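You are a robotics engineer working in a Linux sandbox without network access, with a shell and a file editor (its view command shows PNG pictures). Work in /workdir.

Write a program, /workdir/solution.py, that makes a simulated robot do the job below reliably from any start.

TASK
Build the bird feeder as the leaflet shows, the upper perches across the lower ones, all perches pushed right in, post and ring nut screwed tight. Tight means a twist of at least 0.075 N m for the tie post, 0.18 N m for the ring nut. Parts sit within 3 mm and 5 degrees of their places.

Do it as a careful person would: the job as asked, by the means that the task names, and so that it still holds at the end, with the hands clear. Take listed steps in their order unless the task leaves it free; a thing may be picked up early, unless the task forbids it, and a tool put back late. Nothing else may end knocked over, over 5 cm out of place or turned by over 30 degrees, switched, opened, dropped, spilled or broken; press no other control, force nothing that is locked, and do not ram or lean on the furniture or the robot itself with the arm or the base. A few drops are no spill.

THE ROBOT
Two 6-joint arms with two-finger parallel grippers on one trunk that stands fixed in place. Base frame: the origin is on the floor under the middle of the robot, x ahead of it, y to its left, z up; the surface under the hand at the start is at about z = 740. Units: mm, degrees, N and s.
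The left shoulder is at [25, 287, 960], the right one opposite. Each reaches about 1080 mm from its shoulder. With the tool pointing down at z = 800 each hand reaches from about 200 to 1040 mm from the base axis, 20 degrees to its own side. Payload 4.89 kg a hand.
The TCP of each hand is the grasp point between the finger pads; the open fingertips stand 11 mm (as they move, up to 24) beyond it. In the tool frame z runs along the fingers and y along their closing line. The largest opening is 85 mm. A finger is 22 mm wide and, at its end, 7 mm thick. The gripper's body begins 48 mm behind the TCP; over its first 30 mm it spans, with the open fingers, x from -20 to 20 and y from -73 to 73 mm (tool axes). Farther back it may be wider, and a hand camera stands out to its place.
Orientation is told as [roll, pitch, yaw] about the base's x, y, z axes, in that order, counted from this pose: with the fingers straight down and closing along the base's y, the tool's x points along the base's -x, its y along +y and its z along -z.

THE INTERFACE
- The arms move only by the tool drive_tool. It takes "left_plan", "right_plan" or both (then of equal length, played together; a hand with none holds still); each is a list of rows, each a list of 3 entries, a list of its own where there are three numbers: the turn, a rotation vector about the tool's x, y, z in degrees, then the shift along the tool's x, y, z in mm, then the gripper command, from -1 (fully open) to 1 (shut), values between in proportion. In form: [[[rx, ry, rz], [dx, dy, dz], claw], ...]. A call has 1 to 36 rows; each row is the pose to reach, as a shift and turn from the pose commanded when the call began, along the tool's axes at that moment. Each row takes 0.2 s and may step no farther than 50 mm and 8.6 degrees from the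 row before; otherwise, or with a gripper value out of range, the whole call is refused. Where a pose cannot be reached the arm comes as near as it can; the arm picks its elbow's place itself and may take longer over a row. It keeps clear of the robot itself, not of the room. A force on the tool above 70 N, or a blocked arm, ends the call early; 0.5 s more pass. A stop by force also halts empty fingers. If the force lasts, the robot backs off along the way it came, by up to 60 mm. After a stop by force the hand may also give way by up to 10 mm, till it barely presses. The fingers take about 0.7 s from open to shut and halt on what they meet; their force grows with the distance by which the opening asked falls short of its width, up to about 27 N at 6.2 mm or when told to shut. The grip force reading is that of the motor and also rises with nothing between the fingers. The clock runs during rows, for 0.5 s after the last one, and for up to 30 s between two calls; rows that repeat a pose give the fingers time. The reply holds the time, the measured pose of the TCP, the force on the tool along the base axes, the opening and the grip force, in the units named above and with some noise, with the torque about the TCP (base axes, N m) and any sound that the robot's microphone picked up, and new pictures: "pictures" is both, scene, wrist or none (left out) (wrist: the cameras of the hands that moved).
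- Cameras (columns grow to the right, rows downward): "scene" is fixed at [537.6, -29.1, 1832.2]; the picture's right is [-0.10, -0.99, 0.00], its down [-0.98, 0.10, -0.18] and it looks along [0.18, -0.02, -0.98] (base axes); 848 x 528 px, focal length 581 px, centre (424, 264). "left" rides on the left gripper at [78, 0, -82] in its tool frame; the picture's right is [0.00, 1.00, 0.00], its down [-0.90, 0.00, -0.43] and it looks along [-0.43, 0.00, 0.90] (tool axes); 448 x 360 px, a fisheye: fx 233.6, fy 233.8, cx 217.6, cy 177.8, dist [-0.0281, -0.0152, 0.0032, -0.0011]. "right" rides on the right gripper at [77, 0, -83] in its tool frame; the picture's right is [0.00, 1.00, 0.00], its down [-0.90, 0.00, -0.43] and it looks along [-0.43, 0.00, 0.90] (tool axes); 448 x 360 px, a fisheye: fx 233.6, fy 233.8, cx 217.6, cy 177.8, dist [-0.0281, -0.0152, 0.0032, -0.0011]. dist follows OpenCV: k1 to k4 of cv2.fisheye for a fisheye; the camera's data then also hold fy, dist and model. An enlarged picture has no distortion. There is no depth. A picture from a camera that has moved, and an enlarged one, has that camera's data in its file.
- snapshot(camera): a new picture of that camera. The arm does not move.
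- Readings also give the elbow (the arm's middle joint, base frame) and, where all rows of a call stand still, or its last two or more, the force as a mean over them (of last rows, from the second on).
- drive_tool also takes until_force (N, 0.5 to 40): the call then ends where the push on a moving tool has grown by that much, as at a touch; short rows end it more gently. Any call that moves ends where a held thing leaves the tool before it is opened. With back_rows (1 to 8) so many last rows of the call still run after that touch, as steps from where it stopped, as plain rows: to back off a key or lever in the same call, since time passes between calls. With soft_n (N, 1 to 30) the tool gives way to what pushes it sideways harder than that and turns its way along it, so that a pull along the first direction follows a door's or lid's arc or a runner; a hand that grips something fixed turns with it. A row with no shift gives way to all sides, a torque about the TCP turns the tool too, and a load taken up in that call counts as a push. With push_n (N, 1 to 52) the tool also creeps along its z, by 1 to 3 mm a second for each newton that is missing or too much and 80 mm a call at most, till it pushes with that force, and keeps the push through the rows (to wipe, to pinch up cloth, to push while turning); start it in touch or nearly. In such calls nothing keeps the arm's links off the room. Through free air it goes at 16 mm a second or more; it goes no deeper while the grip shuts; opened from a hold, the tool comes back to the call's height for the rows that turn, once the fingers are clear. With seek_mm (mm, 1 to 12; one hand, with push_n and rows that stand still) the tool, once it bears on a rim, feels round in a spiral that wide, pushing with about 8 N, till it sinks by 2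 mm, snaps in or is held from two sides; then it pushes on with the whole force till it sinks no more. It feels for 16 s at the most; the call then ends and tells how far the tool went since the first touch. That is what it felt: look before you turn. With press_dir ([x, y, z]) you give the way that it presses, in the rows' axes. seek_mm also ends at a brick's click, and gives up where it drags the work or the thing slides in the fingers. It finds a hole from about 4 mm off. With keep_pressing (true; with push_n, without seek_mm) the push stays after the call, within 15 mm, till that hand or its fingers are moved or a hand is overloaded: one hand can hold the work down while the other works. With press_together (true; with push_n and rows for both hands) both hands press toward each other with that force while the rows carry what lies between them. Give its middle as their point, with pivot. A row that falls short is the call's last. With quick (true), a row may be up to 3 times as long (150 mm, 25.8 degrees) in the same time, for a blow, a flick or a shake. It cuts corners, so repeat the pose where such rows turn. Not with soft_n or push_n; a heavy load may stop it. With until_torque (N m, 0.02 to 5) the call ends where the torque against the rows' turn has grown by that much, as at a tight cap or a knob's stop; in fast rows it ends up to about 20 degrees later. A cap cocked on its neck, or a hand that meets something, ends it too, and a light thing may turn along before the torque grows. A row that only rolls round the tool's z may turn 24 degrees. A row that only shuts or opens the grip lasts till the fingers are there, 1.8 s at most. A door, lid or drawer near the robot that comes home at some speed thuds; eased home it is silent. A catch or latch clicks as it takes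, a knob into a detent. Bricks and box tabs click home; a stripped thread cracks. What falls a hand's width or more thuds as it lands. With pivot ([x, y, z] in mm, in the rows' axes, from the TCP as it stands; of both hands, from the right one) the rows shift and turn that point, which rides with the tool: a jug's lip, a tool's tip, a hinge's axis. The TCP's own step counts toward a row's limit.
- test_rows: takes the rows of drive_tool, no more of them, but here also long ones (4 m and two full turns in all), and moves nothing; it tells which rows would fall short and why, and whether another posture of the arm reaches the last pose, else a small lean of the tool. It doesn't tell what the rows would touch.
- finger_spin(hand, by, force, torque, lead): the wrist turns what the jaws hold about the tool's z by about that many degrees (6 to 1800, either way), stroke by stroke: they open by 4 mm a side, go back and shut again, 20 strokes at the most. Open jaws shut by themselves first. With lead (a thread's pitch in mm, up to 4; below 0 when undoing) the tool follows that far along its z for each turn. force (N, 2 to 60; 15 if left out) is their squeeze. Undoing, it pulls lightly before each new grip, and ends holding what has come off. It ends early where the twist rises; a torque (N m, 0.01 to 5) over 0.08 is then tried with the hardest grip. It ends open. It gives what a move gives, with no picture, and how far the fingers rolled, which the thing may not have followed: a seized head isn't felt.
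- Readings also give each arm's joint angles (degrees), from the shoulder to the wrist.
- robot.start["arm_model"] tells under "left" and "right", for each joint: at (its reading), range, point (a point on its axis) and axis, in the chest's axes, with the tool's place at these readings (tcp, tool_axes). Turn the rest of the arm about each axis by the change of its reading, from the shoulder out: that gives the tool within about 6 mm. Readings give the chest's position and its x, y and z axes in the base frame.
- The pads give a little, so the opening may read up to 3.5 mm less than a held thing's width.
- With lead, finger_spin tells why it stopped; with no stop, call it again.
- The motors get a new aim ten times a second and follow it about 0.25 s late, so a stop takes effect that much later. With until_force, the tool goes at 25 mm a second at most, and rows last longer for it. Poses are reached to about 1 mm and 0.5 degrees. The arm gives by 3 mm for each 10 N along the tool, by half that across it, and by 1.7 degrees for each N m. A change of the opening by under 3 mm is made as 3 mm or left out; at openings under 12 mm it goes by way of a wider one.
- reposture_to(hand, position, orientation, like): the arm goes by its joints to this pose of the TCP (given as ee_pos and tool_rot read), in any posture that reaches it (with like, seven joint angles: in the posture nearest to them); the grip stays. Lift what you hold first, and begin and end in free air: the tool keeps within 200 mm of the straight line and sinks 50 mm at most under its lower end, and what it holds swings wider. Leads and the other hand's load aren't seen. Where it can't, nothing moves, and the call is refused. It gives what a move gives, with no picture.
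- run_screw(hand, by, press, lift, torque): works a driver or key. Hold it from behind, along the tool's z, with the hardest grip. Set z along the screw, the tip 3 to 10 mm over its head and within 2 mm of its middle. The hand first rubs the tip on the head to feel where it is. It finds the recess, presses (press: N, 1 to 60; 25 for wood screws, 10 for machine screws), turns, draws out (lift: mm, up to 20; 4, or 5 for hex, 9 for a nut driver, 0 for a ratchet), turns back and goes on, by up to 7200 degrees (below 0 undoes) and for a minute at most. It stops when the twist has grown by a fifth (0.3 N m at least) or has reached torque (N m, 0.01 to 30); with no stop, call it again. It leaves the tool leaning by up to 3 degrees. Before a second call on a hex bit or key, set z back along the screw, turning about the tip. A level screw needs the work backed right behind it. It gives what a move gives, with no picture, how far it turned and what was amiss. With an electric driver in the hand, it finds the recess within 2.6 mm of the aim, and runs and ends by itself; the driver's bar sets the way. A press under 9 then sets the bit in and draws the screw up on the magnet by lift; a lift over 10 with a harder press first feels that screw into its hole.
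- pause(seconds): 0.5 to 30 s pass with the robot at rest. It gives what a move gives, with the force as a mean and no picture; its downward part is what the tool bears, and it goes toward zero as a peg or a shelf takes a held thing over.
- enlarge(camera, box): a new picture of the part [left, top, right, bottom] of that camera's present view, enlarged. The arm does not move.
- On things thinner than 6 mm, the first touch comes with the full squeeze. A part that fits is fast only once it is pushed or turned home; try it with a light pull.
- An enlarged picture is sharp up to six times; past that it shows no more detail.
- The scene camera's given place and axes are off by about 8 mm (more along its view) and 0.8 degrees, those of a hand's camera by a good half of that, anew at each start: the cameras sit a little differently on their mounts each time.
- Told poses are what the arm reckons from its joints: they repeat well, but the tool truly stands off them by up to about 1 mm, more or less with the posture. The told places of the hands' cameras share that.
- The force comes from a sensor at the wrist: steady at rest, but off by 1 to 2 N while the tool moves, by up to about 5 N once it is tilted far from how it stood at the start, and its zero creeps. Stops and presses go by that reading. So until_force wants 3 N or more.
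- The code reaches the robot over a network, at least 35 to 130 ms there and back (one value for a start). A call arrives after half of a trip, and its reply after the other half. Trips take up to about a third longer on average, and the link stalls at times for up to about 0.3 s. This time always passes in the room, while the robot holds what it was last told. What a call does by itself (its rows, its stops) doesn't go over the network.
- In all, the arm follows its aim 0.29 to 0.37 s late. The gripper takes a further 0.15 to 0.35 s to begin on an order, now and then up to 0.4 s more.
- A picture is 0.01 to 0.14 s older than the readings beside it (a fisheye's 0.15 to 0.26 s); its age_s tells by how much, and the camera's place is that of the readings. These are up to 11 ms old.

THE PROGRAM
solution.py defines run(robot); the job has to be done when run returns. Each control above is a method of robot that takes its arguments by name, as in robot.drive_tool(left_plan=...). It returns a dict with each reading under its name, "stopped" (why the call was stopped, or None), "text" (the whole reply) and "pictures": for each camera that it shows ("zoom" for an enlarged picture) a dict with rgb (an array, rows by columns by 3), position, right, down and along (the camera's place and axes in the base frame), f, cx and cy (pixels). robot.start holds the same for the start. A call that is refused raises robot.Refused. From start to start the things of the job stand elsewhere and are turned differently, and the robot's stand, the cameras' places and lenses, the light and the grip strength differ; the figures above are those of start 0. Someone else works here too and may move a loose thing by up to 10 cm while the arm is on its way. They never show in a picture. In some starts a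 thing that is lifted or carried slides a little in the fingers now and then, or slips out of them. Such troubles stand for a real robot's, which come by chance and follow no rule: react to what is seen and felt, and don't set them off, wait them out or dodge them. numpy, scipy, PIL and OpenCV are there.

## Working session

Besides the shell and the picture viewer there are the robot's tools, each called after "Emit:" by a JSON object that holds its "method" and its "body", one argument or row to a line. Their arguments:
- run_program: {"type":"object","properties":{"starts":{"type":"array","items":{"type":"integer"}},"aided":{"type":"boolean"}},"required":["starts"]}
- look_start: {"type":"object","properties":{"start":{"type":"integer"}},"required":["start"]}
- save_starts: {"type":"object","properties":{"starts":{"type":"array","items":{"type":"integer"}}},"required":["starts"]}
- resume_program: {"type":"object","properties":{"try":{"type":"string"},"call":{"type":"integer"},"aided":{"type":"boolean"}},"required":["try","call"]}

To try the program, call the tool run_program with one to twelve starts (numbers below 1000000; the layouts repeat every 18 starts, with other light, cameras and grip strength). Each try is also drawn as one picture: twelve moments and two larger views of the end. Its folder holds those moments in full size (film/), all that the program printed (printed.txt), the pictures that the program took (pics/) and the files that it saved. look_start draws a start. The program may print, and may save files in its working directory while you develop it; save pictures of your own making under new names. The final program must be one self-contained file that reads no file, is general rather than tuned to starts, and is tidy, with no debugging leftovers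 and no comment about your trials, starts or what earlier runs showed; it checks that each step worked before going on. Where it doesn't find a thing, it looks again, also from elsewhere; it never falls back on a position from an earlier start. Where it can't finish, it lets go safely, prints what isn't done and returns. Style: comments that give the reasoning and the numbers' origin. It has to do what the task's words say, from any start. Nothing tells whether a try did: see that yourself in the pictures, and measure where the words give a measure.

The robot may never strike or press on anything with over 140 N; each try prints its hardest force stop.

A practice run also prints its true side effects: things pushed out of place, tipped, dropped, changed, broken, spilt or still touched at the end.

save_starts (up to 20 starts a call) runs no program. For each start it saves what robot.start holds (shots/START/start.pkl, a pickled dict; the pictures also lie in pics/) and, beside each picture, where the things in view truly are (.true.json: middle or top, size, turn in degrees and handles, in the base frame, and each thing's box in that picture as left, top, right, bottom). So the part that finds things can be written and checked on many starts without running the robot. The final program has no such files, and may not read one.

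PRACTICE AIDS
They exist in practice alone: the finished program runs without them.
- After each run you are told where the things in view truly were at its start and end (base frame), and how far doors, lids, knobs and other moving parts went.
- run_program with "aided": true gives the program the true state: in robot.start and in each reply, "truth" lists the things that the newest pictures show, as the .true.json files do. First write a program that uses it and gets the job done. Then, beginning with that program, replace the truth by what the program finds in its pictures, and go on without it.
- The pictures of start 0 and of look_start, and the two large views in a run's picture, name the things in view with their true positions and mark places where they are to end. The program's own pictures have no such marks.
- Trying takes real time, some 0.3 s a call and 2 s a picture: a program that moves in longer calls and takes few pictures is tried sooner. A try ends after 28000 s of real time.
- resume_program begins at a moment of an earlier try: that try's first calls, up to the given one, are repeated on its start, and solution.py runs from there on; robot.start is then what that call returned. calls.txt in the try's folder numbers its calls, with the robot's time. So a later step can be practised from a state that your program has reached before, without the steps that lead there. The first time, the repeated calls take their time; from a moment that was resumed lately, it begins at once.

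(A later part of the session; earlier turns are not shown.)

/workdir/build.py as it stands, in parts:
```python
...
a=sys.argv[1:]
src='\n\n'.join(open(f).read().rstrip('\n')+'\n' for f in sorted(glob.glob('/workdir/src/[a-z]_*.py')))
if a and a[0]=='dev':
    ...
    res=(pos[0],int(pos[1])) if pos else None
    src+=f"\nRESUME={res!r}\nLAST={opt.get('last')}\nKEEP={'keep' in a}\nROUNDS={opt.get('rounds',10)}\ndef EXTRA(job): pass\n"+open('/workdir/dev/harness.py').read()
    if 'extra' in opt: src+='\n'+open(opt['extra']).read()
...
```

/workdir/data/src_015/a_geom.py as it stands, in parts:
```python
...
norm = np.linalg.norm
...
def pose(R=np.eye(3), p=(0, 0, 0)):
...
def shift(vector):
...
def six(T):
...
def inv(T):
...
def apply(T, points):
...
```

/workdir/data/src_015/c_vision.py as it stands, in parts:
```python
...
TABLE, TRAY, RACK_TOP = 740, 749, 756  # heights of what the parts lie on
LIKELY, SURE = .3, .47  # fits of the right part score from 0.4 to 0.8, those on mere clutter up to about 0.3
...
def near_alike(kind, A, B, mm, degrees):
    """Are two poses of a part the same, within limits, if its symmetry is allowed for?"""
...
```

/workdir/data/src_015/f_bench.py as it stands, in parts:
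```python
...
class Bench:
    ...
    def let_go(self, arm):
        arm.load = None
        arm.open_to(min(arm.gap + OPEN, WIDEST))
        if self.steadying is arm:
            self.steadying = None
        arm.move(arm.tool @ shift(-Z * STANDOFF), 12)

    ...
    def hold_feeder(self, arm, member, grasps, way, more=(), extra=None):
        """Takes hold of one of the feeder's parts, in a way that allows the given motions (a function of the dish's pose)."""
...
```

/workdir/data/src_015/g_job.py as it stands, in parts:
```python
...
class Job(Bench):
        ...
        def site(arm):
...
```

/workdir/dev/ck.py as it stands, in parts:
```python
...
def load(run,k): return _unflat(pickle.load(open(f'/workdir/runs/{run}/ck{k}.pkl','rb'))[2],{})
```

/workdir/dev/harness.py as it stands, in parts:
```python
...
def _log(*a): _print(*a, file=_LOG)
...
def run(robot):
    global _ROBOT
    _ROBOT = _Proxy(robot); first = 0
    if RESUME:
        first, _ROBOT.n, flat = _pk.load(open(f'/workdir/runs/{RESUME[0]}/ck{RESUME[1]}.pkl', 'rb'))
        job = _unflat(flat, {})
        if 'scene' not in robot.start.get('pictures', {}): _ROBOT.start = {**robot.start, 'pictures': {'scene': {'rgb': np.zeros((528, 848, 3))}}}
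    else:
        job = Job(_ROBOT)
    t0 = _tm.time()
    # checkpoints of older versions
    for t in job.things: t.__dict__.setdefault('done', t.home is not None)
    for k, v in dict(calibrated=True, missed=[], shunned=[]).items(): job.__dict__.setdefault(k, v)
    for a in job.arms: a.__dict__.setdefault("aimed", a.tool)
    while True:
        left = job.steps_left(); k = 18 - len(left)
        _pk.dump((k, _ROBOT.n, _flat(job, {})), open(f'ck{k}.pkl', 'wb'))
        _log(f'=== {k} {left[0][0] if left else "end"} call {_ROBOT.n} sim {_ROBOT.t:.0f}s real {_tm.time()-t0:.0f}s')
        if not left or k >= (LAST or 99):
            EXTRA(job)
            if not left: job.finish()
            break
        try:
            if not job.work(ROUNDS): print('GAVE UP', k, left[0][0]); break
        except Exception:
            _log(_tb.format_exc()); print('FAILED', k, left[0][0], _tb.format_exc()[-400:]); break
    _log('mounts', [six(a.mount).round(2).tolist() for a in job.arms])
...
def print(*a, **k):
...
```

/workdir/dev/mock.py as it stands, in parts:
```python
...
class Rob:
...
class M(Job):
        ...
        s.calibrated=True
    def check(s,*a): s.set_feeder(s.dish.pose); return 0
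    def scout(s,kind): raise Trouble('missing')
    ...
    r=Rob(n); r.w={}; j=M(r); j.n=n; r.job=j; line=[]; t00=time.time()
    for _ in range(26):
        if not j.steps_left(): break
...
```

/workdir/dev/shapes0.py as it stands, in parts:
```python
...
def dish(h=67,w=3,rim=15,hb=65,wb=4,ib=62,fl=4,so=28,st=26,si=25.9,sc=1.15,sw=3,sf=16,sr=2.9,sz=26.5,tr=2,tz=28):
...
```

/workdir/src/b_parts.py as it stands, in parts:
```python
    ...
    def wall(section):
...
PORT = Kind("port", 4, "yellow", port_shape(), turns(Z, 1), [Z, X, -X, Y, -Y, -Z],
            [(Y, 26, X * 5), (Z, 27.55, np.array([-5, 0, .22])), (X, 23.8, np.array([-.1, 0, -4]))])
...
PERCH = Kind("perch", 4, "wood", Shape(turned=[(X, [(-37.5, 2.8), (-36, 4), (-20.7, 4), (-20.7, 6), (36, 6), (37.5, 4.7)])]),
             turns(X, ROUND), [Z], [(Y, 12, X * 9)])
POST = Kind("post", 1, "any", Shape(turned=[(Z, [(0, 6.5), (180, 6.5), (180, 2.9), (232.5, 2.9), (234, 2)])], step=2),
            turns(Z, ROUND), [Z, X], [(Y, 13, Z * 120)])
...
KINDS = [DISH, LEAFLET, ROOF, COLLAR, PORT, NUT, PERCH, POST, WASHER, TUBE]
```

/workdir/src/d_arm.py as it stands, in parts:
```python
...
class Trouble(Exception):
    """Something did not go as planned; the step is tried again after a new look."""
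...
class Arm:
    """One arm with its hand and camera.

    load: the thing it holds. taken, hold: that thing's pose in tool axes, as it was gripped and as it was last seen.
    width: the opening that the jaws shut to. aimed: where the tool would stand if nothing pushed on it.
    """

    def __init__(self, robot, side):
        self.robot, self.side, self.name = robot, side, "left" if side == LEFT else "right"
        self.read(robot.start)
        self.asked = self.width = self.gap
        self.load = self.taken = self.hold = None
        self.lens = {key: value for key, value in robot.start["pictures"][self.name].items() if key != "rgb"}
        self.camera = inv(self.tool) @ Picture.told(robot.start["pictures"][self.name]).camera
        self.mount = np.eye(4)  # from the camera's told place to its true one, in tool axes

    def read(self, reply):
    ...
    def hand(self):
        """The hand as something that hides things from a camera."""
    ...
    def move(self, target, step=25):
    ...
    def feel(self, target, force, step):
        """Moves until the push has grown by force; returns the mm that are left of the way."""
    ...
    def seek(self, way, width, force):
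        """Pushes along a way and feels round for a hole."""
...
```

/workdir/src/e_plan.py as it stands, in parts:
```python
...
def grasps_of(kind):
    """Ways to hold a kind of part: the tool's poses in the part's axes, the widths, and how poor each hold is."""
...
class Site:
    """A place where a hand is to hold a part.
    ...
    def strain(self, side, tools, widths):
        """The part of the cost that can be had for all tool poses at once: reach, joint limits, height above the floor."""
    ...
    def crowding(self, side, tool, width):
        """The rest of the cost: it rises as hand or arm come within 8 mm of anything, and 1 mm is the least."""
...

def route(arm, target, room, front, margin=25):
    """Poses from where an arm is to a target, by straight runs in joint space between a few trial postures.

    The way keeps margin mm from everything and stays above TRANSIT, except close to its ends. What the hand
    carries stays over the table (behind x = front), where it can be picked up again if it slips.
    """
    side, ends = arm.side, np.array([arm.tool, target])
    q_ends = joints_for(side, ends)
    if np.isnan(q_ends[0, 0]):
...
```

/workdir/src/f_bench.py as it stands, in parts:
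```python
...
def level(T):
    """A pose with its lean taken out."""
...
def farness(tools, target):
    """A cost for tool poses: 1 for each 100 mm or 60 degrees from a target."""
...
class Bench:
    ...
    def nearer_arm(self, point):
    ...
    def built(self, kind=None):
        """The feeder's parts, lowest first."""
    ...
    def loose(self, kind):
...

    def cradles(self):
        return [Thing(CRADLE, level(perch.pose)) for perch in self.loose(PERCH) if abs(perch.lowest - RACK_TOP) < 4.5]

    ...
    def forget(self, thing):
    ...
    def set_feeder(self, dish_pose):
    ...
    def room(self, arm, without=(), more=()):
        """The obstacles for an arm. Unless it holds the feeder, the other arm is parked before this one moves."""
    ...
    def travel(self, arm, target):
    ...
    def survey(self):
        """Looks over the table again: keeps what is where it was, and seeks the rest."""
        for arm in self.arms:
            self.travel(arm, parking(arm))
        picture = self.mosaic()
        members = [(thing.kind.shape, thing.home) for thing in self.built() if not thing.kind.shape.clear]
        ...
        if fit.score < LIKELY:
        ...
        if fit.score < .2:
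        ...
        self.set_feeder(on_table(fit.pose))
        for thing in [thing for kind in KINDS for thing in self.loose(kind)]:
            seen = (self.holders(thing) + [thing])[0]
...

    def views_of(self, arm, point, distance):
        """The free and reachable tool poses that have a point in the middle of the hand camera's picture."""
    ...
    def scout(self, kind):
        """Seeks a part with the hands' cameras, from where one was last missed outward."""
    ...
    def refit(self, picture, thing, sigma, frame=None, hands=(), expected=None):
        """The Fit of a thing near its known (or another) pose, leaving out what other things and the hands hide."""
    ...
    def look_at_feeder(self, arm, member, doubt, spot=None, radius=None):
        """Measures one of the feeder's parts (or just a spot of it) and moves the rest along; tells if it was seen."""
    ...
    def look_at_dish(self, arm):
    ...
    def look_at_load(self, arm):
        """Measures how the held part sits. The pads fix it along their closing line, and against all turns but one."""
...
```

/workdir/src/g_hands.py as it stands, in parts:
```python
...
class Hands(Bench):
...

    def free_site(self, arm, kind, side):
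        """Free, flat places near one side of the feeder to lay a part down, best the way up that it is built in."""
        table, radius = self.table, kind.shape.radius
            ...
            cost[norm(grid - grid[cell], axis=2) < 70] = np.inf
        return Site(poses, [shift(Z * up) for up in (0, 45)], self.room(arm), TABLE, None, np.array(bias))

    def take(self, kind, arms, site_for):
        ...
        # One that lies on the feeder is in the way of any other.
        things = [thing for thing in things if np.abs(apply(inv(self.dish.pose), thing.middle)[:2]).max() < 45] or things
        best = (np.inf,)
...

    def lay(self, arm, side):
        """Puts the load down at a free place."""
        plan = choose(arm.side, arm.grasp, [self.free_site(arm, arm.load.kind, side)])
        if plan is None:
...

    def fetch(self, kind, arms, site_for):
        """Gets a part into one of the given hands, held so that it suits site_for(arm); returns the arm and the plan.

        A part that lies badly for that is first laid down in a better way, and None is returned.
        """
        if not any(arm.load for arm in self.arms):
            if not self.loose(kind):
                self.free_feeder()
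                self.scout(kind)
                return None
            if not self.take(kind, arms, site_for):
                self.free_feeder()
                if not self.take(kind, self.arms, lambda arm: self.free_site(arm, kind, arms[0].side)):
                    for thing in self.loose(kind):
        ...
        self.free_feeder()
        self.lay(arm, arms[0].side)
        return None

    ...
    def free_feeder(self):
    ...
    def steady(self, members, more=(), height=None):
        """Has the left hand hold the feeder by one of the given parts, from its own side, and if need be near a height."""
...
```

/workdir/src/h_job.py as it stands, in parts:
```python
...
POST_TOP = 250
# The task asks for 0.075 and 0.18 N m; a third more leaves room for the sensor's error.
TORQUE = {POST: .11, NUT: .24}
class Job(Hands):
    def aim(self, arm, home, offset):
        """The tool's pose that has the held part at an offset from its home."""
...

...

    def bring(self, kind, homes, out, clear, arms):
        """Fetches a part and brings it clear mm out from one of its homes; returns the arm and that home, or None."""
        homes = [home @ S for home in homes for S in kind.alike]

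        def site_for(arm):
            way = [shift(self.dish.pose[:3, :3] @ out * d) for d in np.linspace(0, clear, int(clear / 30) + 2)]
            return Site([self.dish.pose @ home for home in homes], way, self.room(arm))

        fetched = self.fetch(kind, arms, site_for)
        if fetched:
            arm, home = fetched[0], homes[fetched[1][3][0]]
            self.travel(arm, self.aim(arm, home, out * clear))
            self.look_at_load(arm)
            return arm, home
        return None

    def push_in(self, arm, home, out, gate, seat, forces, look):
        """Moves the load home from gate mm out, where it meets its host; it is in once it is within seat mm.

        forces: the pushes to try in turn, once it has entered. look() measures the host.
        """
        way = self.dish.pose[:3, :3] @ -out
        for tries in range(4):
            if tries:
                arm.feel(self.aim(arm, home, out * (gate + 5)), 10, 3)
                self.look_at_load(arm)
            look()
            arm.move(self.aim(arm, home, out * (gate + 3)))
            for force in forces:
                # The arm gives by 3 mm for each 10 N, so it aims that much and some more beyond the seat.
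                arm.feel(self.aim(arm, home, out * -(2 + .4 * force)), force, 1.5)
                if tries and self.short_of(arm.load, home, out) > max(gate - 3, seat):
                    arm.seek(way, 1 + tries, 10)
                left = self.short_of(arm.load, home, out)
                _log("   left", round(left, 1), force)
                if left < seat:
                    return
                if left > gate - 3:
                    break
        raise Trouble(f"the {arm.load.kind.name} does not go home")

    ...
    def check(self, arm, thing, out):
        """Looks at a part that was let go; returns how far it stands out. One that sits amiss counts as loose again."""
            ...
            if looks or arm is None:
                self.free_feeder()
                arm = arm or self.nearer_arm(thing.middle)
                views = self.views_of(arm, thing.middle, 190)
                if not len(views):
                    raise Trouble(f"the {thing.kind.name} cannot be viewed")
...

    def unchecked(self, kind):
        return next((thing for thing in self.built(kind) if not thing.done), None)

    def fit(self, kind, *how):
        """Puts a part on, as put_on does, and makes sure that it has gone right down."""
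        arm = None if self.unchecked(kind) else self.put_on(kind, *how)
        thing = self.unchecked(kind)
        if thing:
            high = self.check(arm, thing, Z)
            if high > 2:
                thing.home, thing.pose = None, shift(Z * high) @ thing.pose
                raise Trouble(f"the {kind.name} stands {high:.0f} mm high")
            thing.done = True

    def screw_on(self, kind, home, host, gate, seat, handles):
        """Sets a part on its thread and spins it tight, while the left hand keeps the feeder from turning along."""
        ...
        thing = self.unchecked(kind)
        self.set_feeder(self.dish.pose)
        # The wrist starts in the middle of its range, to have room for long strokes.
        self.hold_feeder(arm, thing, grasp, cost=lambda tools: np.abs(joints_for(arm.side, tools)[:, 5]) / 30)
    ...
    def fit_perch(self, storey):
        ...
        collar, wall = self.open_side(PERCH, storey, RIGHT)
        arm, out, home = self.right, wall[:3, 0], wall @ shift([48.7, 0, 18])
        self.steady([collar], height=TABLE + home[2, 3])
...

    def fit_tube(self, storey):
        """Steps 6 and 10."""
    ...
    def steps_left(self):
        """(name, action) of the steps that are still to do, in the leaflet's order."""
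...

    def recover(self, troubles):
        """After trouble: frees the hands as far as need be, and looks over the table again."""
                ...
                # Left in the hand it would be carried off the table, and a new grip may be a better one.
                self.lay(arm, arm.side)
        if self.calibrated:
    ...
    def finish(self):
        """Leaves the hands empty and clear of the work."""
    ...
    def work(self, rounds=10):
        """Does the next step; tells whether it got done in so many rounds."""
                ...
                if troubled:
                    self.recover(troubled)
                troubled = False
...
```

```bash
cd /workdir; python3 - <<'E'
def sub(f,a,b,n=1):
    s=open(f).read(); assert s.count(a)>=1,(f,a); open(f,'w').write(s.replace(a,b) if n==0 else s.replace(a,b,n))
def between(f,a,b,new):
    s=open(f).read(); i=s.index(a); j=s.index(b,i); open(f,'w').write(s[:i]+new+s[j:])
f='src/h_job.py'
sub(f,'''# The task asks for 0.075 and 0.18 N m; a third more leaves room for the sensor's error.''','''# The task asks for 0.075 and 0.18 N m; a third more, or a little over, leaves room for the sensor's error.''')
between(f,'    def aim(','    def bring(','''    def aim(self, arm, offset):
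        """The tool's pose that has the held part at an offset from its goal."""
        return self.dish.pose @ shift(offset) @ arm.goal @ inv(arm.hold)

    def short_of(self, arm, out):
        """How far the held part still is from its goal, along the way out."""
        middle = arm.load.kind.shape.middle
        return float((apply(inv(self.dish.pose) @ arm.load.pose, middle) - apply(arm.goal, middle)) @ out)

''')
between(f,'    def bring(','    def unchecked(','''    def bring(self, kind, homes, out, clear, arms):
        """Fetches a part and brings it clear mm out from one of its homes; returns the arm, or None if it had to be relaid."""
        homes = [home @ S for home in homes for S in kind.alike]

        def site_for(arm):
            way = [shift(self.dish.pose[:3, :3] @ out * d) for d in np.linspace(0, clear, int(clear / 30) + 2)]
            return Site([self.dish.pose @ home for home in homes], way, self.room(arm))

        arm, plan = self.fetch(kind, arms, site_for)
        if arm:
            arm.goal = homes[plan[3][0]]
            self.travel(arm, self.aim(arm, out * clear))
            self.look_at_load(arm)
        return arm

    def push_in(self, arm, out, gate, seat, forces, host):
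        """Moves the load home from gate mm out, where it meets its host; it is in once it is within seat mm.

        forces: the pushes to try in turn, once it has entered.
        """
        for tries in range(4):
            if tries:
                arm.feel(self.aim(arm, out * (gate + 5)), 10, 3)
                self.look_at_load(arm)
            self.look_at_feeder(arm, host, 1.5)
            arm.move(self.aim(arm, out * (gate + 3)))
            for force in forces:
                # The arm gives by 3 mm for each 10 N, so it aims that much and some more beyond the seat.
                arm.feel(self.aim(arm, out * -(2 + .4 * force)), force, 1.5)
                if tries and self.short_of(arm, out) > max(gate - 3, seat):
                    arm.seek(self.dish.pose[:3, :3] @ -out, 1 + tries, 10)
                left = self.short_of(arm, out)
                _log("   left", round(left, 1), force)
                if left < seat:
                    return
                if left > gate - 3:
                    break
        raise Trouble(f"the {arm.load.kind.name} does not go home")

    def thread(self, arm, entry, gate):
        """Lowers the load over the post's tip, which it meets at most entry mm above its home, down to its host."""
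        post = self.built(POST)[0]
        arm.move(self.aim(arm, Z * (entry + 5)))
        self.look_at_feeder(arm, post, 1.5, apply(post.pose, Z * 215), 30)
        arm.move(self.aim(arm, Z * (entry + 4)))
        if arm.feel(self.aim(arm, Z * (gate + 5)), 5, 5) > 2:
            arm.seek(-Z, 3, 8)
            if self.short_of(arm, Z) > gate + 7 and arm.feel(self.aim(arm, Z * (gate + 5)), 5, 5) > 2:
                raise Trouble(f"the {arm.load.kind.name} caught on the post")
        self.look_at_load(arm)

    def build_in(self, arm):
        arm.load.home = arm.goal
        self.set_feeder(self.dish.pose)
        self.let_go(arm)

    def withdraw(self, arm, out, clear):
        """Takes the load out again the way it came; if it is stuck, it is left for the check to judge."""
        way = self.dish.pose[:3, :3] @ out * (clear - self.short_of(arm, out))
        if not arm.is_empty and arm.feel(shift(way) @ arm.tool, 12, 5) > 5:
            self.build_in(arm)

    def put_on(self, kind, homes, host, entry, gate, arms, seat=1.2):
        """Lowers a part onto the feeder. entry, gate: heights over home where it passes the post's tip, and meets its host."""
        arm = self.bring(kind, homes, Z, entry + 15, arms)
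        if arm:
            self.look_at_dish(arm)
            try:
                if entry > gate:
                    self.thread(arm, entry, gate)
                self.push_in(arm, Z, gate, seat, (8,) if kind in TORQUE else (8, 20, 35), host)
            except Trouble:
                self.withdraw(arm, Z, entry + 15)
                raise
            self.build_in(arm)
        return arm

    def amiss(self, arm, thing, out):
        """Looks at a part that was let go. None if it sits at home; else the pose that it has, askew or standing out."""
        shape = thing.kind.shape
        for looks in range(3):
            if looks or arm is None:
                self.free_feeder()
                arm = arm or self.nearer_arm(thing.middle)
                views = self.views_of(arm, thing.middle, 190)
                if not len(views):
                    raise Trouble(f"the {thing.kind.name} cannot be viewed")
                self.travel(arm, views[np.abs(farness(views, arm.tool) - 1.5).argmin()])
            self.look_at_dish(arm)
            # The post's height shows only at its upper end.
            spot = apply(thing.pose, Z * 205) if thing.kind is POST else thing.middle
            picture = arm.picture(spot, min(shape.radius, 70) + 12)
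            frame = pose(self.dish.pose[:3, :3], spot)
            home, along, askew = (self.refit(picture, thing, sigma, frame, [arm]) for sigma in (
                [.6, .6, .6, .5, .5, .5], np.r_[.6 + 3 * np.abs(out), .5, .5, .5], [3, 3, 5, 5, 5, 5 + 5 * looks]))
            _log("   check", thing.kind.name, [(round(f.score, 2), six(inv(frame) @ f.pose @ inv(thing.pose) @ frame)) for f in (home, along, askew)])
            # A fit with more freedom always scores a little higher, so it has to win clearly.
            if askew.score > max(home.score, along.score, LIKELY) + .08 and not near_alike(thing.kind, askew.pose, thing.pose, 2.5, 4):
                return askew.pose
            best = along if along.score > home.score + .02 else home
            if best.score > LIKELY - .05:
                return best.pose if (apply(best.pose, shape.middle) - thing.middle) @ frame[:3, :3] @ out > 2.4 else None
        self.forget(thing)
        raise Trouble(f"the {thing.kind.name} is not in its place")

''')
between(f,'    def fit(self','    def screw_on(','''    def fit(self, kind, *how):
        """Puts a part on, as put_on does, and makes sure that it has gone right down. If not, it counts as loose again."""
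        arm = None if self.unchecked(kind) else self.put_on(kind, *how)
        thing = self.unchecked(kind)
        if thing:
            seen = self.amiss(arm, thing, Z)
            if seen is not None:
                thing.home, thing.pose = None, seen
                raise Trouble(f"the {kind.name} does not sit right")
            thing.done = True

''')
sub(f,'''        self.set_feeder(self.dish.pose)
        # The wrist starts''','''        # The wrist starts''')
sub(f,'''        high = self.check(arm, thing, Z)
        if high > 2 or "torque asked for" not in (reply["stopped"] or ""):''','''        if self.amiss(arm, thing, Z) is not None or "torque asked for" not in (reply["stopped"] or ""):''')
between(f,'        arm, out, home = self.right, wall[:3, 0]','    def fit_tube(','''        arm, out, home = self.right, wall[:3, 0], wall @ shift([49, 0, 17.7])
        self.steady([collar], height=TABLE + home[2, 3])
        perch = self.unchecked(PERCH)
        if perch:
            self.hold_feeder(arm, perch, grasps_of(PERCH))
        elif self.bring(PERCH, [home], out, 30, [arm]):
            try:
                self.push_in(arm, out, 17, 2, (6, 20, 35), self.dish)
            except Trouble:
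                self.withdraw(arm, out, 30)
                raise
        else:
            return
        # A firm push makes sure that it is right in; a firmer one if it was seen to stand out.
        arm.feel(shift(self.dish.pose[:3, :3] @ out * -25) @ arm.tool, 35 if perch else 18, 1.5)
        if perch:
            self.let_go(arm)
        else:
            self.build_in(arm)
        self.free_feeder()
        perch = self.unchecked(PERCH)
        perch.done = self.amiss(arm, perch, out) is None

''')
between(f,'    def recover(','        self.free_feeder()\n        for arm in self.arms:\n            if arm.load:\n                # Left','''    def recover(self):
        """After trouble: empties the hands and looks over the table again."""
        for arm in self.arms:
            arm.read(self.robot.pause(seconds=.5))
            if arm.load and arm.is_empty:
                if arm.goal is not None and norm((arm.load.pose - self.dish.pose @ arm.goal)[:2, 3]) < 20:
                    # It slipped over its place and may have fallen in; the check will tell.
                    self.build_in(arm)
                else:
                    self.forget(arm.load)
                    self.let_go(arm)
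''')
sub(f,'self.recover(troubled)','self.recover()')
f='src/d_arm.py'
sub(f,'self.load = self.taken = self.hold = None','self.load = self.taken = self.hold = self.goal = None')
sub(f,'''    width: the opening that the jaws shut to. aimed''','''    goal: where it is to go, in the dish's axes.
    width: the opening that the jaws shut to. aimed''')
f='src/g_hands.py'
sub(f,'        arm.load = None\n','        arm.load = arm.goal = None\n')
sub(f,'''and None is returned.''','''and both are None.''')
sub(f,'''                self.scout(kind)
                return None''','''                self.scout(kind)
                return None, None''')
sub(f,'''        self.lay(arm, arms[0].side)
        return None''','''        self.lay(arm, arms[0].side)
        return None, None''')
sub(f,'''        things = [thing for thing in things if np.abs(apply(inv(self.dish.pose), thing.middle)[:2]).max() < 45] or things''','''        things = [thing for thing in things if self.is_on_feeder(thing)] or things''')
f='src/f_bench.py'
sub(f,'''    def cradles(self):''','''    def is_on_feeder(self, thing):
        return np.abs(apply(inv(self.dish.pose), thing.middle)[:2]).max() < 45

    def cradles(self):''')
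sub(f,'''        for thing in [thing for kind in KINDS for thing in self.loose(kind)]:''','''        for thing in [thing for kind in KINDS for thing in self.loose(kind) if not self.is_on_feeder(thing)]:''')
sub('dev/harness.py','a.__dict__.setdefault("aimed", a.tool)','a.__dict__.setdefault("aimed", a.tool); a.__dict__.setdefault("goal", None)')
sub('dev/mock.py',"def check(s,*a): s.set_feeder(s.dish.pose); return 0","def amiss(s,*a): return None")
E
cat > src/i_run.py <<'E'
def run(robot):
    job = Job(robot)
    while job.steps_left() and job.work():
        pass
    try:
        job.finish()
    except (Trouble, robot.Refused) as trouble:
        print(f"clearing the hands: {trouble}")
    left = [name for name, _ in job.steps_left()]
    print("Not done: " + ", ".join(left) if left else "The feeder is built.")
E
head -20 dev/lab.py; python3 build.py dev; cd dev; cat dbg1.py | head -30;  OMP_NUM_THREADS=1 python3 mock.py 1
```

```text
"""offline helpers on top of the real sources"""
import sys,pickle,inspect,glob,json,time,os
sys.path.insert(0,'/workdir/dev')
from mont import mont
for _f in sorted(glob.glob('/workdir/src/[a-y]_*.py')): exec(compile(open(_f).read(),_f,'exec'))
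np.set_printoptions(precision=2,suppress=True,linewidth=200)
def draw(p,items,scale=2,g=.6):
    im=((p.rgb[:,:,::-1]/255.)**g*255).astype(np.uint8)
    im=cv2.resize(im,None,fx=scale,fy=scale,interpolation=cv2.INTER_CUBIC if scale>1 else cv2.INTER_AREA)
    for k,(sh,T,*bl) in enumerate(items):
        for x,y in p.lines(sh,T,*bl)[1]:
            cv2.circle(im,(int(((x+.5)*scale-.5)*16),int(((y+.5)*scale-.5)*16)),12,[(0,0,255),(255,0,255),(255,255,0)][k%3],-1,cv2.LINE_AA,4)
    return im
def lines5(p,shape,T,blockers=()):
    eye=apply(inv(T),p.eye); P,xy,ac,l=p.lines(shape,T,blockers)
    allp=apply(T,shape.points+shape.radii[:,None]*unit(np.cross(shape.directions,shape.points-eye)))
    return P,xy,ac,l,cKDTree(allp).query(P)[1]
def defaults(fn): return {k:float(v.default) for k,v in inspect.signature(fn).parameters.items()}
def shapefit(fn,par,free,pics,Ts,iters=(4,3,3,2,2,2),view_sigma=(.5,.5,.5,.3,.3,.3),blockers=None):
    par=dict(par); T0=[T.copy() for T in Ts]; Ts=list(Ts); n=len(free); m=len(pics); p0=np.array([par[k] for k in free])
import sys; n=sys.argv[1]; sys.argv=sys.argv[:1]
exec(open('mock.py').read())
r=Rob(int(n)); r.w={}; j=M(r); j.n=int(n)
_route=lab.route
def rt(arm,target,room,front):
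    try: return _route(arm,target,room,front)
    except Trouble:
        print('FAIL',arm.name,'load',arm.load and arm.load.kind.name,'gap',arm.gap)
        for T in (arm.tool,target):
            q=joints_for(arm.side,T); print(T[:3,3],T[:3,2],q,'hand',room.hand_slack(T,hand_boxes(arm.gap,arm.gap),25),'arm',room.arm_slack(forward(arm.side,q)[1],25),'load',arm.load and room.load_slack(arm.load.kind.shape,T@arm.hold,25),front)
        raise
lab.route=rt
for name,step in j.steps():
    costs=[]
    try: step()
    except Trouble as e: print(name,e); break
1 [728.  16.] disL2/2@0 posR2/6@31>30 colL2/0@45>45 porL4/1@14>15 porL4/1@15>15 perR7/3@16>15 perR7/3@16>15 tubL2/0@45>45 colL2/0@30>30 porL4/1@16>15 porL4/1@1>0 porL4/1@0>0 porL4/1@0>0 porL4/1@0>0 porL4/1@0>0 porL4/1@0>0 porL4/1@0>0 porL4/1@0>0 porL4/1@0>0 porL4/1@0>0 porL4/1@0>0 porL4/1@0>0 porL4/1@0>0 porL4/1@0>0 porL4/1@0>0 calls 318 rows 2925 out 0 82s
```

```bash
cd /workdir/dev; cat > dbg2.py <<'E'
import sys; n=sys.argv[1]; sys.argv=sys.argv[:1]
exec(open('mock.py').read())
r=Rob(int(n)); r.w={}; j=M(r); j.n=int(n); r.job=j
seen={}
for _ in range(24):
    name,step=j.steps_left()[0]; costs=[]
    seen[name]=seen.get(name,0)+1
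    if name.startswith('port'):
        print(name,[(t.middle.round(),t.pose[2,:3].round(2),round(six(level(t.pose))[5])) for t in j.loose(PORT)])
    step()
    if name.startswith('port'): print('   ',costs)
    if seen[name]>3: break
E
OMP_NUM_THREADS=1 python3 dbg2.py 1 | cut -c1-400
```

```text
port 1 [(array([692., 359., 762.]), array([0.01, 0.01, 1.  ]), -175), (array([782., 445., 761.]), array([-0.01, -0.01,  1.  ]), 22), (array([731., 231., 761.]), array([-0.  ,  0.01,  1.  ]), 174), (array([858., 256., 761.]), array([-0.02,  0.01,  1.  ]), 52)]
    [('L', 0.010469137620668085, 1, [0]), ('L', 0.010469177867946017, 1, [0]), ('L', 4.150118264301703, 2, [14, 15]), ('L', 4.150118264301703, 2, [14, 15]), ('L', 4.150118264301706, 2, [14, 15]), ('L', 0.9855031572889326, 1, [15])]
port 2 [(array([782., 445., 761.]), array([-0.01, -0.01,  1.  ]), 22), (array([731., 231., 761.]), array([-0.  ,  0.01,  1.  ]), 174), (array([858., 256., 761.]), array([-0.02,  0.01,  1.  ]), 52)]
    [('L', 0.06453086237933182, 1, [0]), ('L', 0.06453090262660992, 1, [0]), ('L', 4.150621434372039, 2, [15, 15]), ('L', 4.150621434372039, 2, [15, 15]), ('L', 4.150621474619316, 2, [15, 15]), ('L', 0.9855031572889934, 1, [15])]
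port 3 [(array([782., 445., 761.]), array([-0.01, -0.01,  1.  ]), 22), (array([858., 256., 761.]), array([-0.02,  0.01,  1.  ]), 52)]
    [('L', 0.01046913762066818, 1, [0]), ('L', 0.010469137620671396, 1, [0]), ('L', 4.3686318344122785, 2, [16, 15]), ('L', 4.3686318344122785, 2, [16, 15]), ('L', 4.368631834412279, 2, [16, 15]), ('L', 0.9855031572888415, 1, [15])]
port 4 [(array([782., 445., 761.]), array([-0.01, -0.01,  1.  ]), 22)]
    [('L', 0.06453086237933184, 1, [0]), ('L', 0.06453086237933223, 1, [0]), ('L', 3.507079624763377, 2, [1, 0]), ('L', 3.507079624763377, 2, [1, 0]), ('L', 3.5070796247633806, 2, [1, 0]), ('L', 0.9389828907764732, 1, [0])]
port 4 [(array([888., 236., 760.]), array([-0., -0.,  1.]), 0)]
    [('L', 3.5272551662396627, 2, [0, 0]), ('L', 3.5272551662396627, 2, [0, 0]), ('L', 3.52725516623967, 2, [0, 0]), ('L', 0.9389828907764732, 1, [0])]
port 4 [(array([888., 236., 760.]), array([-0., -0.,  1.]), 0)]
    [('L', 3.5272551662396627, 2, [0, 0]), ('L', 3.5272551662396627, 2, [0, 0]), ('L', 3.5272551662396627, 2, [0, 0]), ('L', 0.9389828907764732, 1, [0])]
port 4 [(array([888., 236., 760.]), array([-0., -0.,  1.]), 0)]
    [('L', 3.5272551662396627, 2, [0, 0]), ('L', 3.5272551662396627, 2, [0, 0]), ('L', 3.5272551662396627, 2, [0, 0]), ('L', 0.9389828907764732, 1, [0])]
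```

```bash
cd /workdir/dev; cat > dbg2.py <<'E'
import sys; n=sys.argv[1]; sys.argv=sys.argv[:1]
exec(open('mock.py').read())
r=Rob(int(n)); r.w={}; j=M(r); j.n=int(n); r.job=j
seen={}
_c2=choose
def choose(side,grasps,sites,limit=np.inf):
    p=_c2(side,grasps,sites,limit)
    if p and len(sites)==2: last[0]=p,sites
    if p is None and len(grasps[0])==1:
        s=sites[0]; T=s.poses[None]@grasps[0][:,None]
        print('FAIL width',grasps[1],'strain',s.strain(side,T,grasps[1]),'crowd',s.crowding(side,T[0,0],grasps[1][0]),T[0,0], 'planned',last[0][0][1],last[0][0][2][1],last[0][1][1].crowding(side,last[0][0][2][1],last[0][0][1]))
    return p
lab.choose=choose
for _ in range(24):
    name,step=j.steps_left()[0]; costs=[]
    seen[name]=seen.get(name,0)+1
    step()
    if seen[name]>1: break
E
OMP_NUM_THREADS=1 python3 dbg2.py 1 | cut -c1-400
```

```text
FAIL width [26.] strain [[0.18]] crowd inf [[  0.    -1.    -0.   728.  ]
 [ -1.    -0.     0.    61.26]
 [ -0.     0.    -1.   903.38]
 [  0.     0.     0.     1.  ]] planned 26.0 [[ -1.     0.     0.   900.19]
 [  0.     1.     0.   236.  ]
 [ -0.     0.    -1.   778.38]
 [  0.     0.     0.     1.  ]] 0.0
FAIL width [26.] strain [[0.18]] crowd inf [[  0.    -1.    -0.   728.  ]
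 [ -1.    -0.     0.    61.26]
 [ -0.     0.    -1.   903.38]
 [  0.     0.     0.     1.  ]] planned 26.0 [[ -1.     0.     0.   704.19]
 [  0.     1.     0.   208.  ]
 [ -0.     0.    -1.   778.38]
 [  0.     0.     0.     1.  ]] 0.0
```

```bash
cd /workdir; python3 - <<'E'
exec(open('dev/ed.py').read()) if False else None
open('dev/ed.py','w').write('''def sub(f,a,b,n=1):
    f='/workdir/'+f; s=open(f).read(); assert s.count(a)>=1,(f,a); open(f,'w').write(s.replace(a,b) if n==0 else s.replace(a,b,n))
def between(f,a,b,new):
    f='/workdir/'+f; s=open(f).read(); i=s.index(a); j=s.index(b,i); open(f,'w').write(s[:i]+new+s[j:])
''')
exec(open('dev/ed.py').read())
f='src/e_plan.py'
sub(f,'''def route(arm,''','''def handiness(side, grasps, site, poses):
    """For each pose in which a part might lie in the open, the cost of taking it from there to a site."""
    holds, widths, poor = grasps
    tools = site.poses[None] @ holds[:, None]
    strains = site.strain(side, tools, widths)
    costs = poor + strains.min(1)
    for g in np.flatnonzero(np.isfinite(costs)):
        costs[g] += site.crowding(side, tools[g, strains[g].argmin()], widths[g])
    best = np.argsort(costs)[:150]
    lying = Site(poses, [np.eye(4)], None, poses[0, 2, 3] - 200).strain(side, poses[None] @ holds[best, None], widths[best])
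    return (costs[best, None] + lying).min(0)


def route(arm,''')
sub(f,'Site(poses, [np.eye(4)], None, poses[0, 2, 3] - 200)','Site(poses, [np.eye(4)], None)')
f='src/g_hands.py'
sub(f,'''    def free_site(self, arm, kind, side):
        """Free, flat places near one side of the feeder to lay a part down, best the way up that it is built in."""''','''    def free_site(self, arm, kind, side, onward=None):
        """Free, flat places near one side of the feeder to lay a part down, best the way up that it is built in.

        onward(poses): what it will cost to go on from each.
        """''')
sub(f,'''        return Site(poses, [shift(Z * up) for up in (0, 45)], self.room(arm), TABLE, None, np.array(bias))''','''        bias = np.array(bias) + (np.minimum(onward(np.array(poses)), 25) if onward else 0)
        return Site(poses, [shift(Z * up) for up in (0, 45)], self.room(arm), TABLE, None, bias)''')
sub(f,'''    def lay(self, arm, side):''','''    def lay(self, arm, site=None):''')
sub(f,'''[self.free_site(arm, arm.load.kind, side)])''','''[site or self.free_site(arm, arm.load.kind, arm.side)])''')
sub(f,'''        if not any(arm.load for arm in self.arms):
''','''        def relay_site(arm):
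            return self.free_site(arm, kind, arms[0].side, lambda poses: np.min(
                [handiness(hand.side, grasps_of(kind), site_for(hand), poses) for hand in arms], axis=0))

        if not any(arm.load for arm in self.arms):
''')
sub(f,'lambda arm: self.free_site(arm, kind, arms[0].side)):','relay_site):')
sub(f,'self.lay(arm, arms[0].side)','self.lay(arm, relay_site(arm) if arm.load.kind is kind else None)')
sub(f,'self.lay(arm, arm.side)','self.lay(arm)')
sub('src/h_job.py','self.lay(arm, arm.side)','self.lay(arm)')
E
cd dev; sed -i 's/for _ in range(26):/for _ in range(30):/' mock.py; (OMP_NUM_THREADS=1 python3 mock.py 1 9 > m1.txt &  OMP_NUM_THREADS=1 python3 mock.py 10 16 > m2.txt; wait); cat m1.txt m2.txt
```

```text
1 [728.  16.] disL2/2@0 posR2/6@31>30 colL2/0@45>45 porL4/1@14>15 porL4/1@15>15 perR7/3@16>15 perR7/3@16>15 tubL2/0@45>45 colL2/0@30>30 porL4/1@16>15 porL8/5@1>0 porL4/1@15>15 perR7/3@16>15 perR9/4@1>60 tubL2/0@45>45 rooR4/0@20>30 wasR11/4@1>0 rinR10/8@32>60 calls 329 rows 3186 out 0 51s
9 [788. -32.] disL2/2@0 posR2/6@31>30 colL2/0@33>45 porL5/1@15>15 porL30/5@15>15(13s) porL4/1@15>15 perR7/4@15>15 perR7/4@15>15 tubL2/0@45>45 colL2/0@45>45 porL7/5@1>0 porL4/1@15>15 porL13/9@54>45 porL4/1@15>15 perR7/3@15>15 perR7/3@15>15 tubL2/0@36>30 rooR4/0@15>15 wasR11/4@1>0 rinR10/8@14>75 calls 337 rows 3534 out 0 71s
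10 [ 732. -152.] disR2/2@0 posR2/6@30>30 colL2/0@46>45 porL4/1@15>15 porL5/1@15>15 perR7/3@16>15 perR7/3@16>15 tubL2/0@45>45 colL2/0@45>45 porL5/2@30>30 porL15/13@0>0 porL6/2@30>60 perR7/3@15>15 perR7/3@16>15 tube 2: missing calls 266 rows 2892 out 0 51s
16 [688.   8.] disL2/2@0 posR2/6@30>30 colL3/0@30>30 porL4/1@15>15 porL4/1@15>15 perR7/3@19>15 perR7/3@19>15 tubL2/0@45>45 colL2/0@45>45 porL6/4@0>0 porL11/5@26>15 porL4/1@15>15 perR7/3@19>15 perR7/3@19>15 tubL2/0@45>45 rooR3/0@4>0 wasR11/4@1>0 rinR10/8@16>75 calls 331 rows 3221 out 0 53s
```

```bash
cd /workdir; python3 - <<'E'
exec(open('dev/ed.py').read())
sub('build.py',"sorted(glob.glob('/workdir/src/[a-z]_*.py')))","sorted(glob.glob('/workdir/src/[a-z]_*.py')))")
E
python3 build.py dev keep rounds=6; python3 -m pyflakes solution.py 2>/dev/null | head; df -h . | tail -1; du -sh runs
```

```text
/dev/vda        252G  2.4G   79G   3% /
475M	runs
```

Emit:
{"method": "run_program", "body": {
  "starts": [36,37,38,45],
  "aided": true
}}

```text
start 36: the program ran to its end; ended at 833 s after 390 calls; force stops 0; side effects: bf tube0 is still touched; picture: runs/018_start36/film.png
truly, at the start (base frame, mm): seed dish middle [792.0, 3.0, 754.0], turned -99.0 degrees; port collar middle [874.0, 362.0, 781.0], turned 66.0 degrees; feeding port middle [783.0, 351.0, 763.0], turned 136.0 degrees; perch middle [661.0, -253.0, 762.0], turned -85.0 degrees; feeding port middle [680.0, 87.0, 754.0], turned 24.0 degrees; perch middle [703.0, -249.0, 762.0], turned -85.0 degrees; seed tube middle [772.0, 281.0, 769.0], turned 72.0 degrees; port collar middle [881.0, 211.0, 781.0], turned -30.0 degrees; feeding port middle [700.0, 375.0, 763.0], turned 79.0 degrees; perch middle [745.0, -245.0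, 762.0], turned -85.0 degrees; feeding port middle [715.0, 118.0, 752.0], turned 38.0 degrees; perch middle [787.0, -241.0, 762.0], turned -85.0 degrees; seed tube middle [754.0, 194.0, 769.0], turned -92.0 degrees; feeder roof middle [940.0, -343.0, 765.0], turned 176.0 degrees; rain washer middle [766.0, -360.0, 753.0], turned -103.0 degrees; tie post middle [776.0, -402.0, 866.0], turned -85.0 degrees
truly, at the end (base frame, mm): seed dish middle [695.0, -49.0, 754.0], turned -90.0 degrees; port collar middle [874.0, 362.0, 781.0], turned 66.0 degrees; feeding port middle [695.0, -16.0, 800.0], turned 90.0 degrees; perch middle [661.0, -253.0, 762.0], turned -85.0 degrees; feeding port middle [680.0, 87.0, 754.0], turned 24.0 degrees; perch middle [703.0, -249.0, 762.0], turned -85.0 degrees; seed tube middle [694.0, -48.0, 1024.0], turned 90.0 degrees; port collar middle [695.0, -49.0, 790.0], turned -90.0 degrees; feeding port middle [695.0, -82.0, 800.0], turned -90.0 degrees; perch middle [695.0, -98.0, 775.0], turned -90.0 degrees; feeding port middle [715.0, 118.0, 752.0], turned 38.0 degrees; perch middle [695.0, 0.0, 775.0], turned 91.0 degrees; seed tube middle [862.0, 96.0, 765.0], turned -122.0 degrees; feeder roof middle [940.0, -343.0, 765.0], turned 176.0 degrees; rain washer middle [766.0, -360.0, 753.0], turned -103.0 degrees; tie post middle [695.0, -49.0, 873.0], turned 22.0 degrees
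tube 1: the tube does not sit in the hand as it did
tube 1: the tube does not sit in the hand as it did
tube 1: the tube does not sit in the hand as it did
tube 1: the tube does not sit in the hand as it did
tube 1: the tube does not sit in the hand as it did
tube 1: the tube does not sit in the hand as it did
GAVE UP 8 tube 1

start 37: the program ran to its end; ended at 1559 s after 610 calls; force stops 0; side effects: none; picture: runs/018_start37/film.png
truly, at the start (base frame, mm): seed dish middle [840.0, 73.0, 754.0], turned -106.0 degrees; port collar middle [913.0, 413.0, 781.0], turned 11.0 degrees; feeding port middle [730.0, 230.0, 763.0], turned 174.0 degrees; perch middle [720.0, -168.0, 762.0], turned -90.0 degrees; feeding port middle [691.0, 357.0, 763.0], turned -174.0 degrees; perch middle [762.0, -168.0, 762.0], turned -90.0 degrees; seed tube middle [754.0, 339.0, 769.0], turned 15.0 degrees; port collar middle [1007.0, 316.0, 772.0], turned 3.0 degrees; feeding port middle [781.0, 443.0, 763.0], turned 22.0 degrees; perch middle [804.0, -168.0, 762.0], turned -90.0 degrees; feeding port middle [857.0, 255.0, 763.0], turned 50.0 degrees; perch middle [846.0, -168.0, 762.0], turned -90.0 degrees; seed tube middle [787.0, 220.0, 769.0], turned -176.0 degrees; feeder roof middle [993.0, -260.0, 765.0], turned -21.0 degrees; rain washer middle [859.0, -352.0, 753.0], turned 176.0 degrees; tie post middle [820.0, -328.0, 866.0], turned -90.0 degrees
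truly, at the end (base frame, mm): seed dish middle [733.0, 49.0, 754.0], turned 90.0 degrees; port collar middle [732.0, 48.0, 878.0], turned 90.0 degrees; feeding port middle [766.0, 49.0, 800.0], turned 0.0 degrees; perch middle [732.0, 97.0, 863.0], turned 89.0 degrees; feeding port middle [699.0, 48.0, 800.0], turned -180.0 degrees; perch middle [782.0, 48.0, 775.0], turned -1.0 degrees; seed tube middle [732.0, 48.0, 834.0], turned 90.0 degrees; port collar middle [733.0, 48.0, 790.0], turned -180.0 degrees; feeding port middle [732.0, 14.0, 888.0], turned -90.0 degrees; perch middle [683.0, 49.0, 775.0], turned 179.0 degrees; feeding port middle [732.0, 81.0, 888.0], turned 90.0 degrees; perch middle [733.0, -2.0, 863.0], turned -89.0 degrees; seed tube middle [732.0, 48.0, 922.0], turned -180.0 degrees; feeder roof middle [732.0, 48.0, 953.0], turned 0.0 degrees; rain washer middle [732.0, 48.0, 975.0], turned -153.0 degrees; tie post middle [733.0, 49.0, 873.0], turned -170.0 degrees
ring nut: a finger met something on its way in
GAVE UP 17 ring nut

start 38: the program ran to its end; ended at 472 s after 258 calls; force stops 0; side effects: bf dish is still touched; picture: runs/018_start38/film.png
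truly, at the start (base frame, mm): seed dish middle [777.0, -8.0, 754.0], turned -57.0 degrees; port collar middle [889.0, 382.0, 781.0], turned 89.0 degrees; feeding port middle [826.0, 309.0, 763.0], turned 51.0 degrees; perch middle [670.0, -218.0, 762.0], turned -90.0 degrees; feeding port middle [666.0, 387.0, 763.0], turned -159.0 degrees; perch middle [712.0, -218.0, 762.0], turned -90.0 degrees; seed tube middle [764.0, 288.0, 769.0], turned 102.0 degrees; port collar middle [900.0, 287.0, 781.0], turned 37.0 degrees; feeding port middle [671.0, 232.0, 763.0], turned 92.0 degrees; perch middle [754.0, -218.0, 762.0], turned -90.0 degrees; feeding port middle [711.0, 173.0, 763.0], turned -174.0 degrees; perch middle [796.0, -218.0, 762.0], turned -90.0 degrees; seed tube middle [818.0, 184.0, 769.0], turned -64.0 degrees; feeder roof middle [884.0, -348.0, 767.0], turned -104.0 degrees; rain washer middle [636.0, -322.0, 753.0], turned -115.0 degrees; tie post middle [770.0, -378.0, 866.0], turned -90.0 degrees
truly, at the end (base frame, mm): seed dish middle [680.0, 2.0, 754.0], turned -91.0 degrees; port collar middle [889.0, 382.0, 781.0], turned 89.0 degrees; feeding port middle [826.0, 309.0, 763.0], turned 51.0 degrees; perch middle [670.0, -219.0, 762.0], turned -90.0 degrees; feeding port middle [666.0, 387.0, 763.0], turned -159.0 degrees; perch middle [712.0, -219.0, 762.0], turned -90.0 degrees; seed tube middle [764.0, 288.0, 769.0], turned 102.0 degrees; port collar middle [900.0, 287.0, 781.0], turned 37.0 degrees; feeding port middle [671.0, 232.0, 763.0], turned 92.0 degrees; perch middle [754.0, -219.0, 762.0], turned -90.0 degrees; feeding port middle [711.0, 175.0, 763.0], turned -173.0 degrees; perch middle [796.0, -219.0, 762.0], turned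 -90.0 degrees; seed tube middle [818.0, 184.0, 769.0], turned -64.0 degrees; feeder roof middle [884.0, -348.0, 767.0], turned -104.0 degrees; rain washer middle [636.0, -322.0, 753.0], turned -115.0 degrees; tie post middle [705.0, 96.0, 776.0], turned -6.0 degrees
post: a post is not where it was
post: a finger met something on its way in
post: the jaws shut to 0 mm on a part of 13 mm
post: the jaws shut to 0 mm on a part of 13 mm
post: the jaws shut to 0 mm on a part of 13 mm
post: the jaws shut to 0 mm on a part of 13 mm
GAVE UP 2 post

start 45: the program ran to its end; ended at 861 s after 394 calls; force stops 0; side effects: bf tube1 is still touched; picture: runs/018_start45/film.png
truly, at the start (base frame, mm): seed dish middle [854.0, 10.0, 754.0], turned -118.0 degrees; port collar middle [962.0, 358.0, 781.0], turned -90.0 degrees; feeding port middle [757.0, 395.0, 763.0], turned 144.0 degrees; perch middle [779.0, -212.0, 762.0], turned -92.0 degrees; feeding port middle [759.0, 194.0, 763.0], turned -17.0 degrees; perch middle [821.0, -214.0, 762.0], turned -92.0 degrees; seed tube middle [745.0, 318.0, 769.0], turned -99.0 degrees; port collar middle [1011.0, 142.0, 776.0], turned 51.0 degrees; feeding port middle [919.0, 274.0, 763.0], turned 47.0 degrees; perch middle [863.0, -215.0, 762.0], turned -92.0 degrees; feeding port middle [798.0, 110.0, 755.0], turned 14.0 degrees; perch middle [905.0, -216.0, 762.0], turned -92.0 degrees; seed tube middle [866.0, 348.0, 769.0], turned -110.0 degrees; feeder roof middle [1006.0, -330.0, 767.0], turned 81.0 degrees; rain washer middle [765.0, -296.0, 753.0], turned -154.0 degrees; tie post middle [875.0, -375.0, 866.0], turned -92.0 degrees
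truly, at the end (base frame, mm): seed dish middle [790.0, -13.0, 754.0], turned -90.0 degrees; port collar middle [962.0, 358.0, 781.0], turned -90.0 degrees; feeding port middle [790.0, 20.0, 800.0], turned 90.0 degrees; perch middle [790.0, -62.0, 775.0], turned -91.0 degrees; feeding port middle [759.0, 194.0, 763.0], turned -17.0 degrees; perch middle [789.0, 36.0, 775.0], turned 91.0 degrees; seed tube middle [745.0, 318.0, 769.0], turned -99.0 degrees; port collar middle [790.0, -13.0, 790.0], turned 90.0 degrees; feeding port middle [790.0, -46.0, 800.0], turned -90.0 degrees; perch middle [863.0, -215.0, 762.0], turned -92.0 degrees; feeding port middle [798.0, 110.0, 755.0], turned 14.0 degrees; perch middle [905.0, -216.0, 762.0], turned -92.0 degrees; seed tube middle [790.0, -11.0, 1025.0], turned -89.0 degrees; feeder roof middle [1006.0, -330.0, 767.0], turned 81.0 degrees; rain washer middle [765.0, -297.0, 753.0], turned -154.0 degrees; tie post middle [790.0, -13.0, 873.0], turned 1.0 degrees
tube 1: the tube does not sit in the hand as it did
tube 1: the tube does not sit in the hand as it did
tube 1: the tube does not sit in the hand as it did
tube 1: the tube does not sit in the hand as it did
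tube 1: the tube does not sit in the hand as it did
tube 1: the tube does not sit in the hand as it did
GAVE UP 8 tube 1
```

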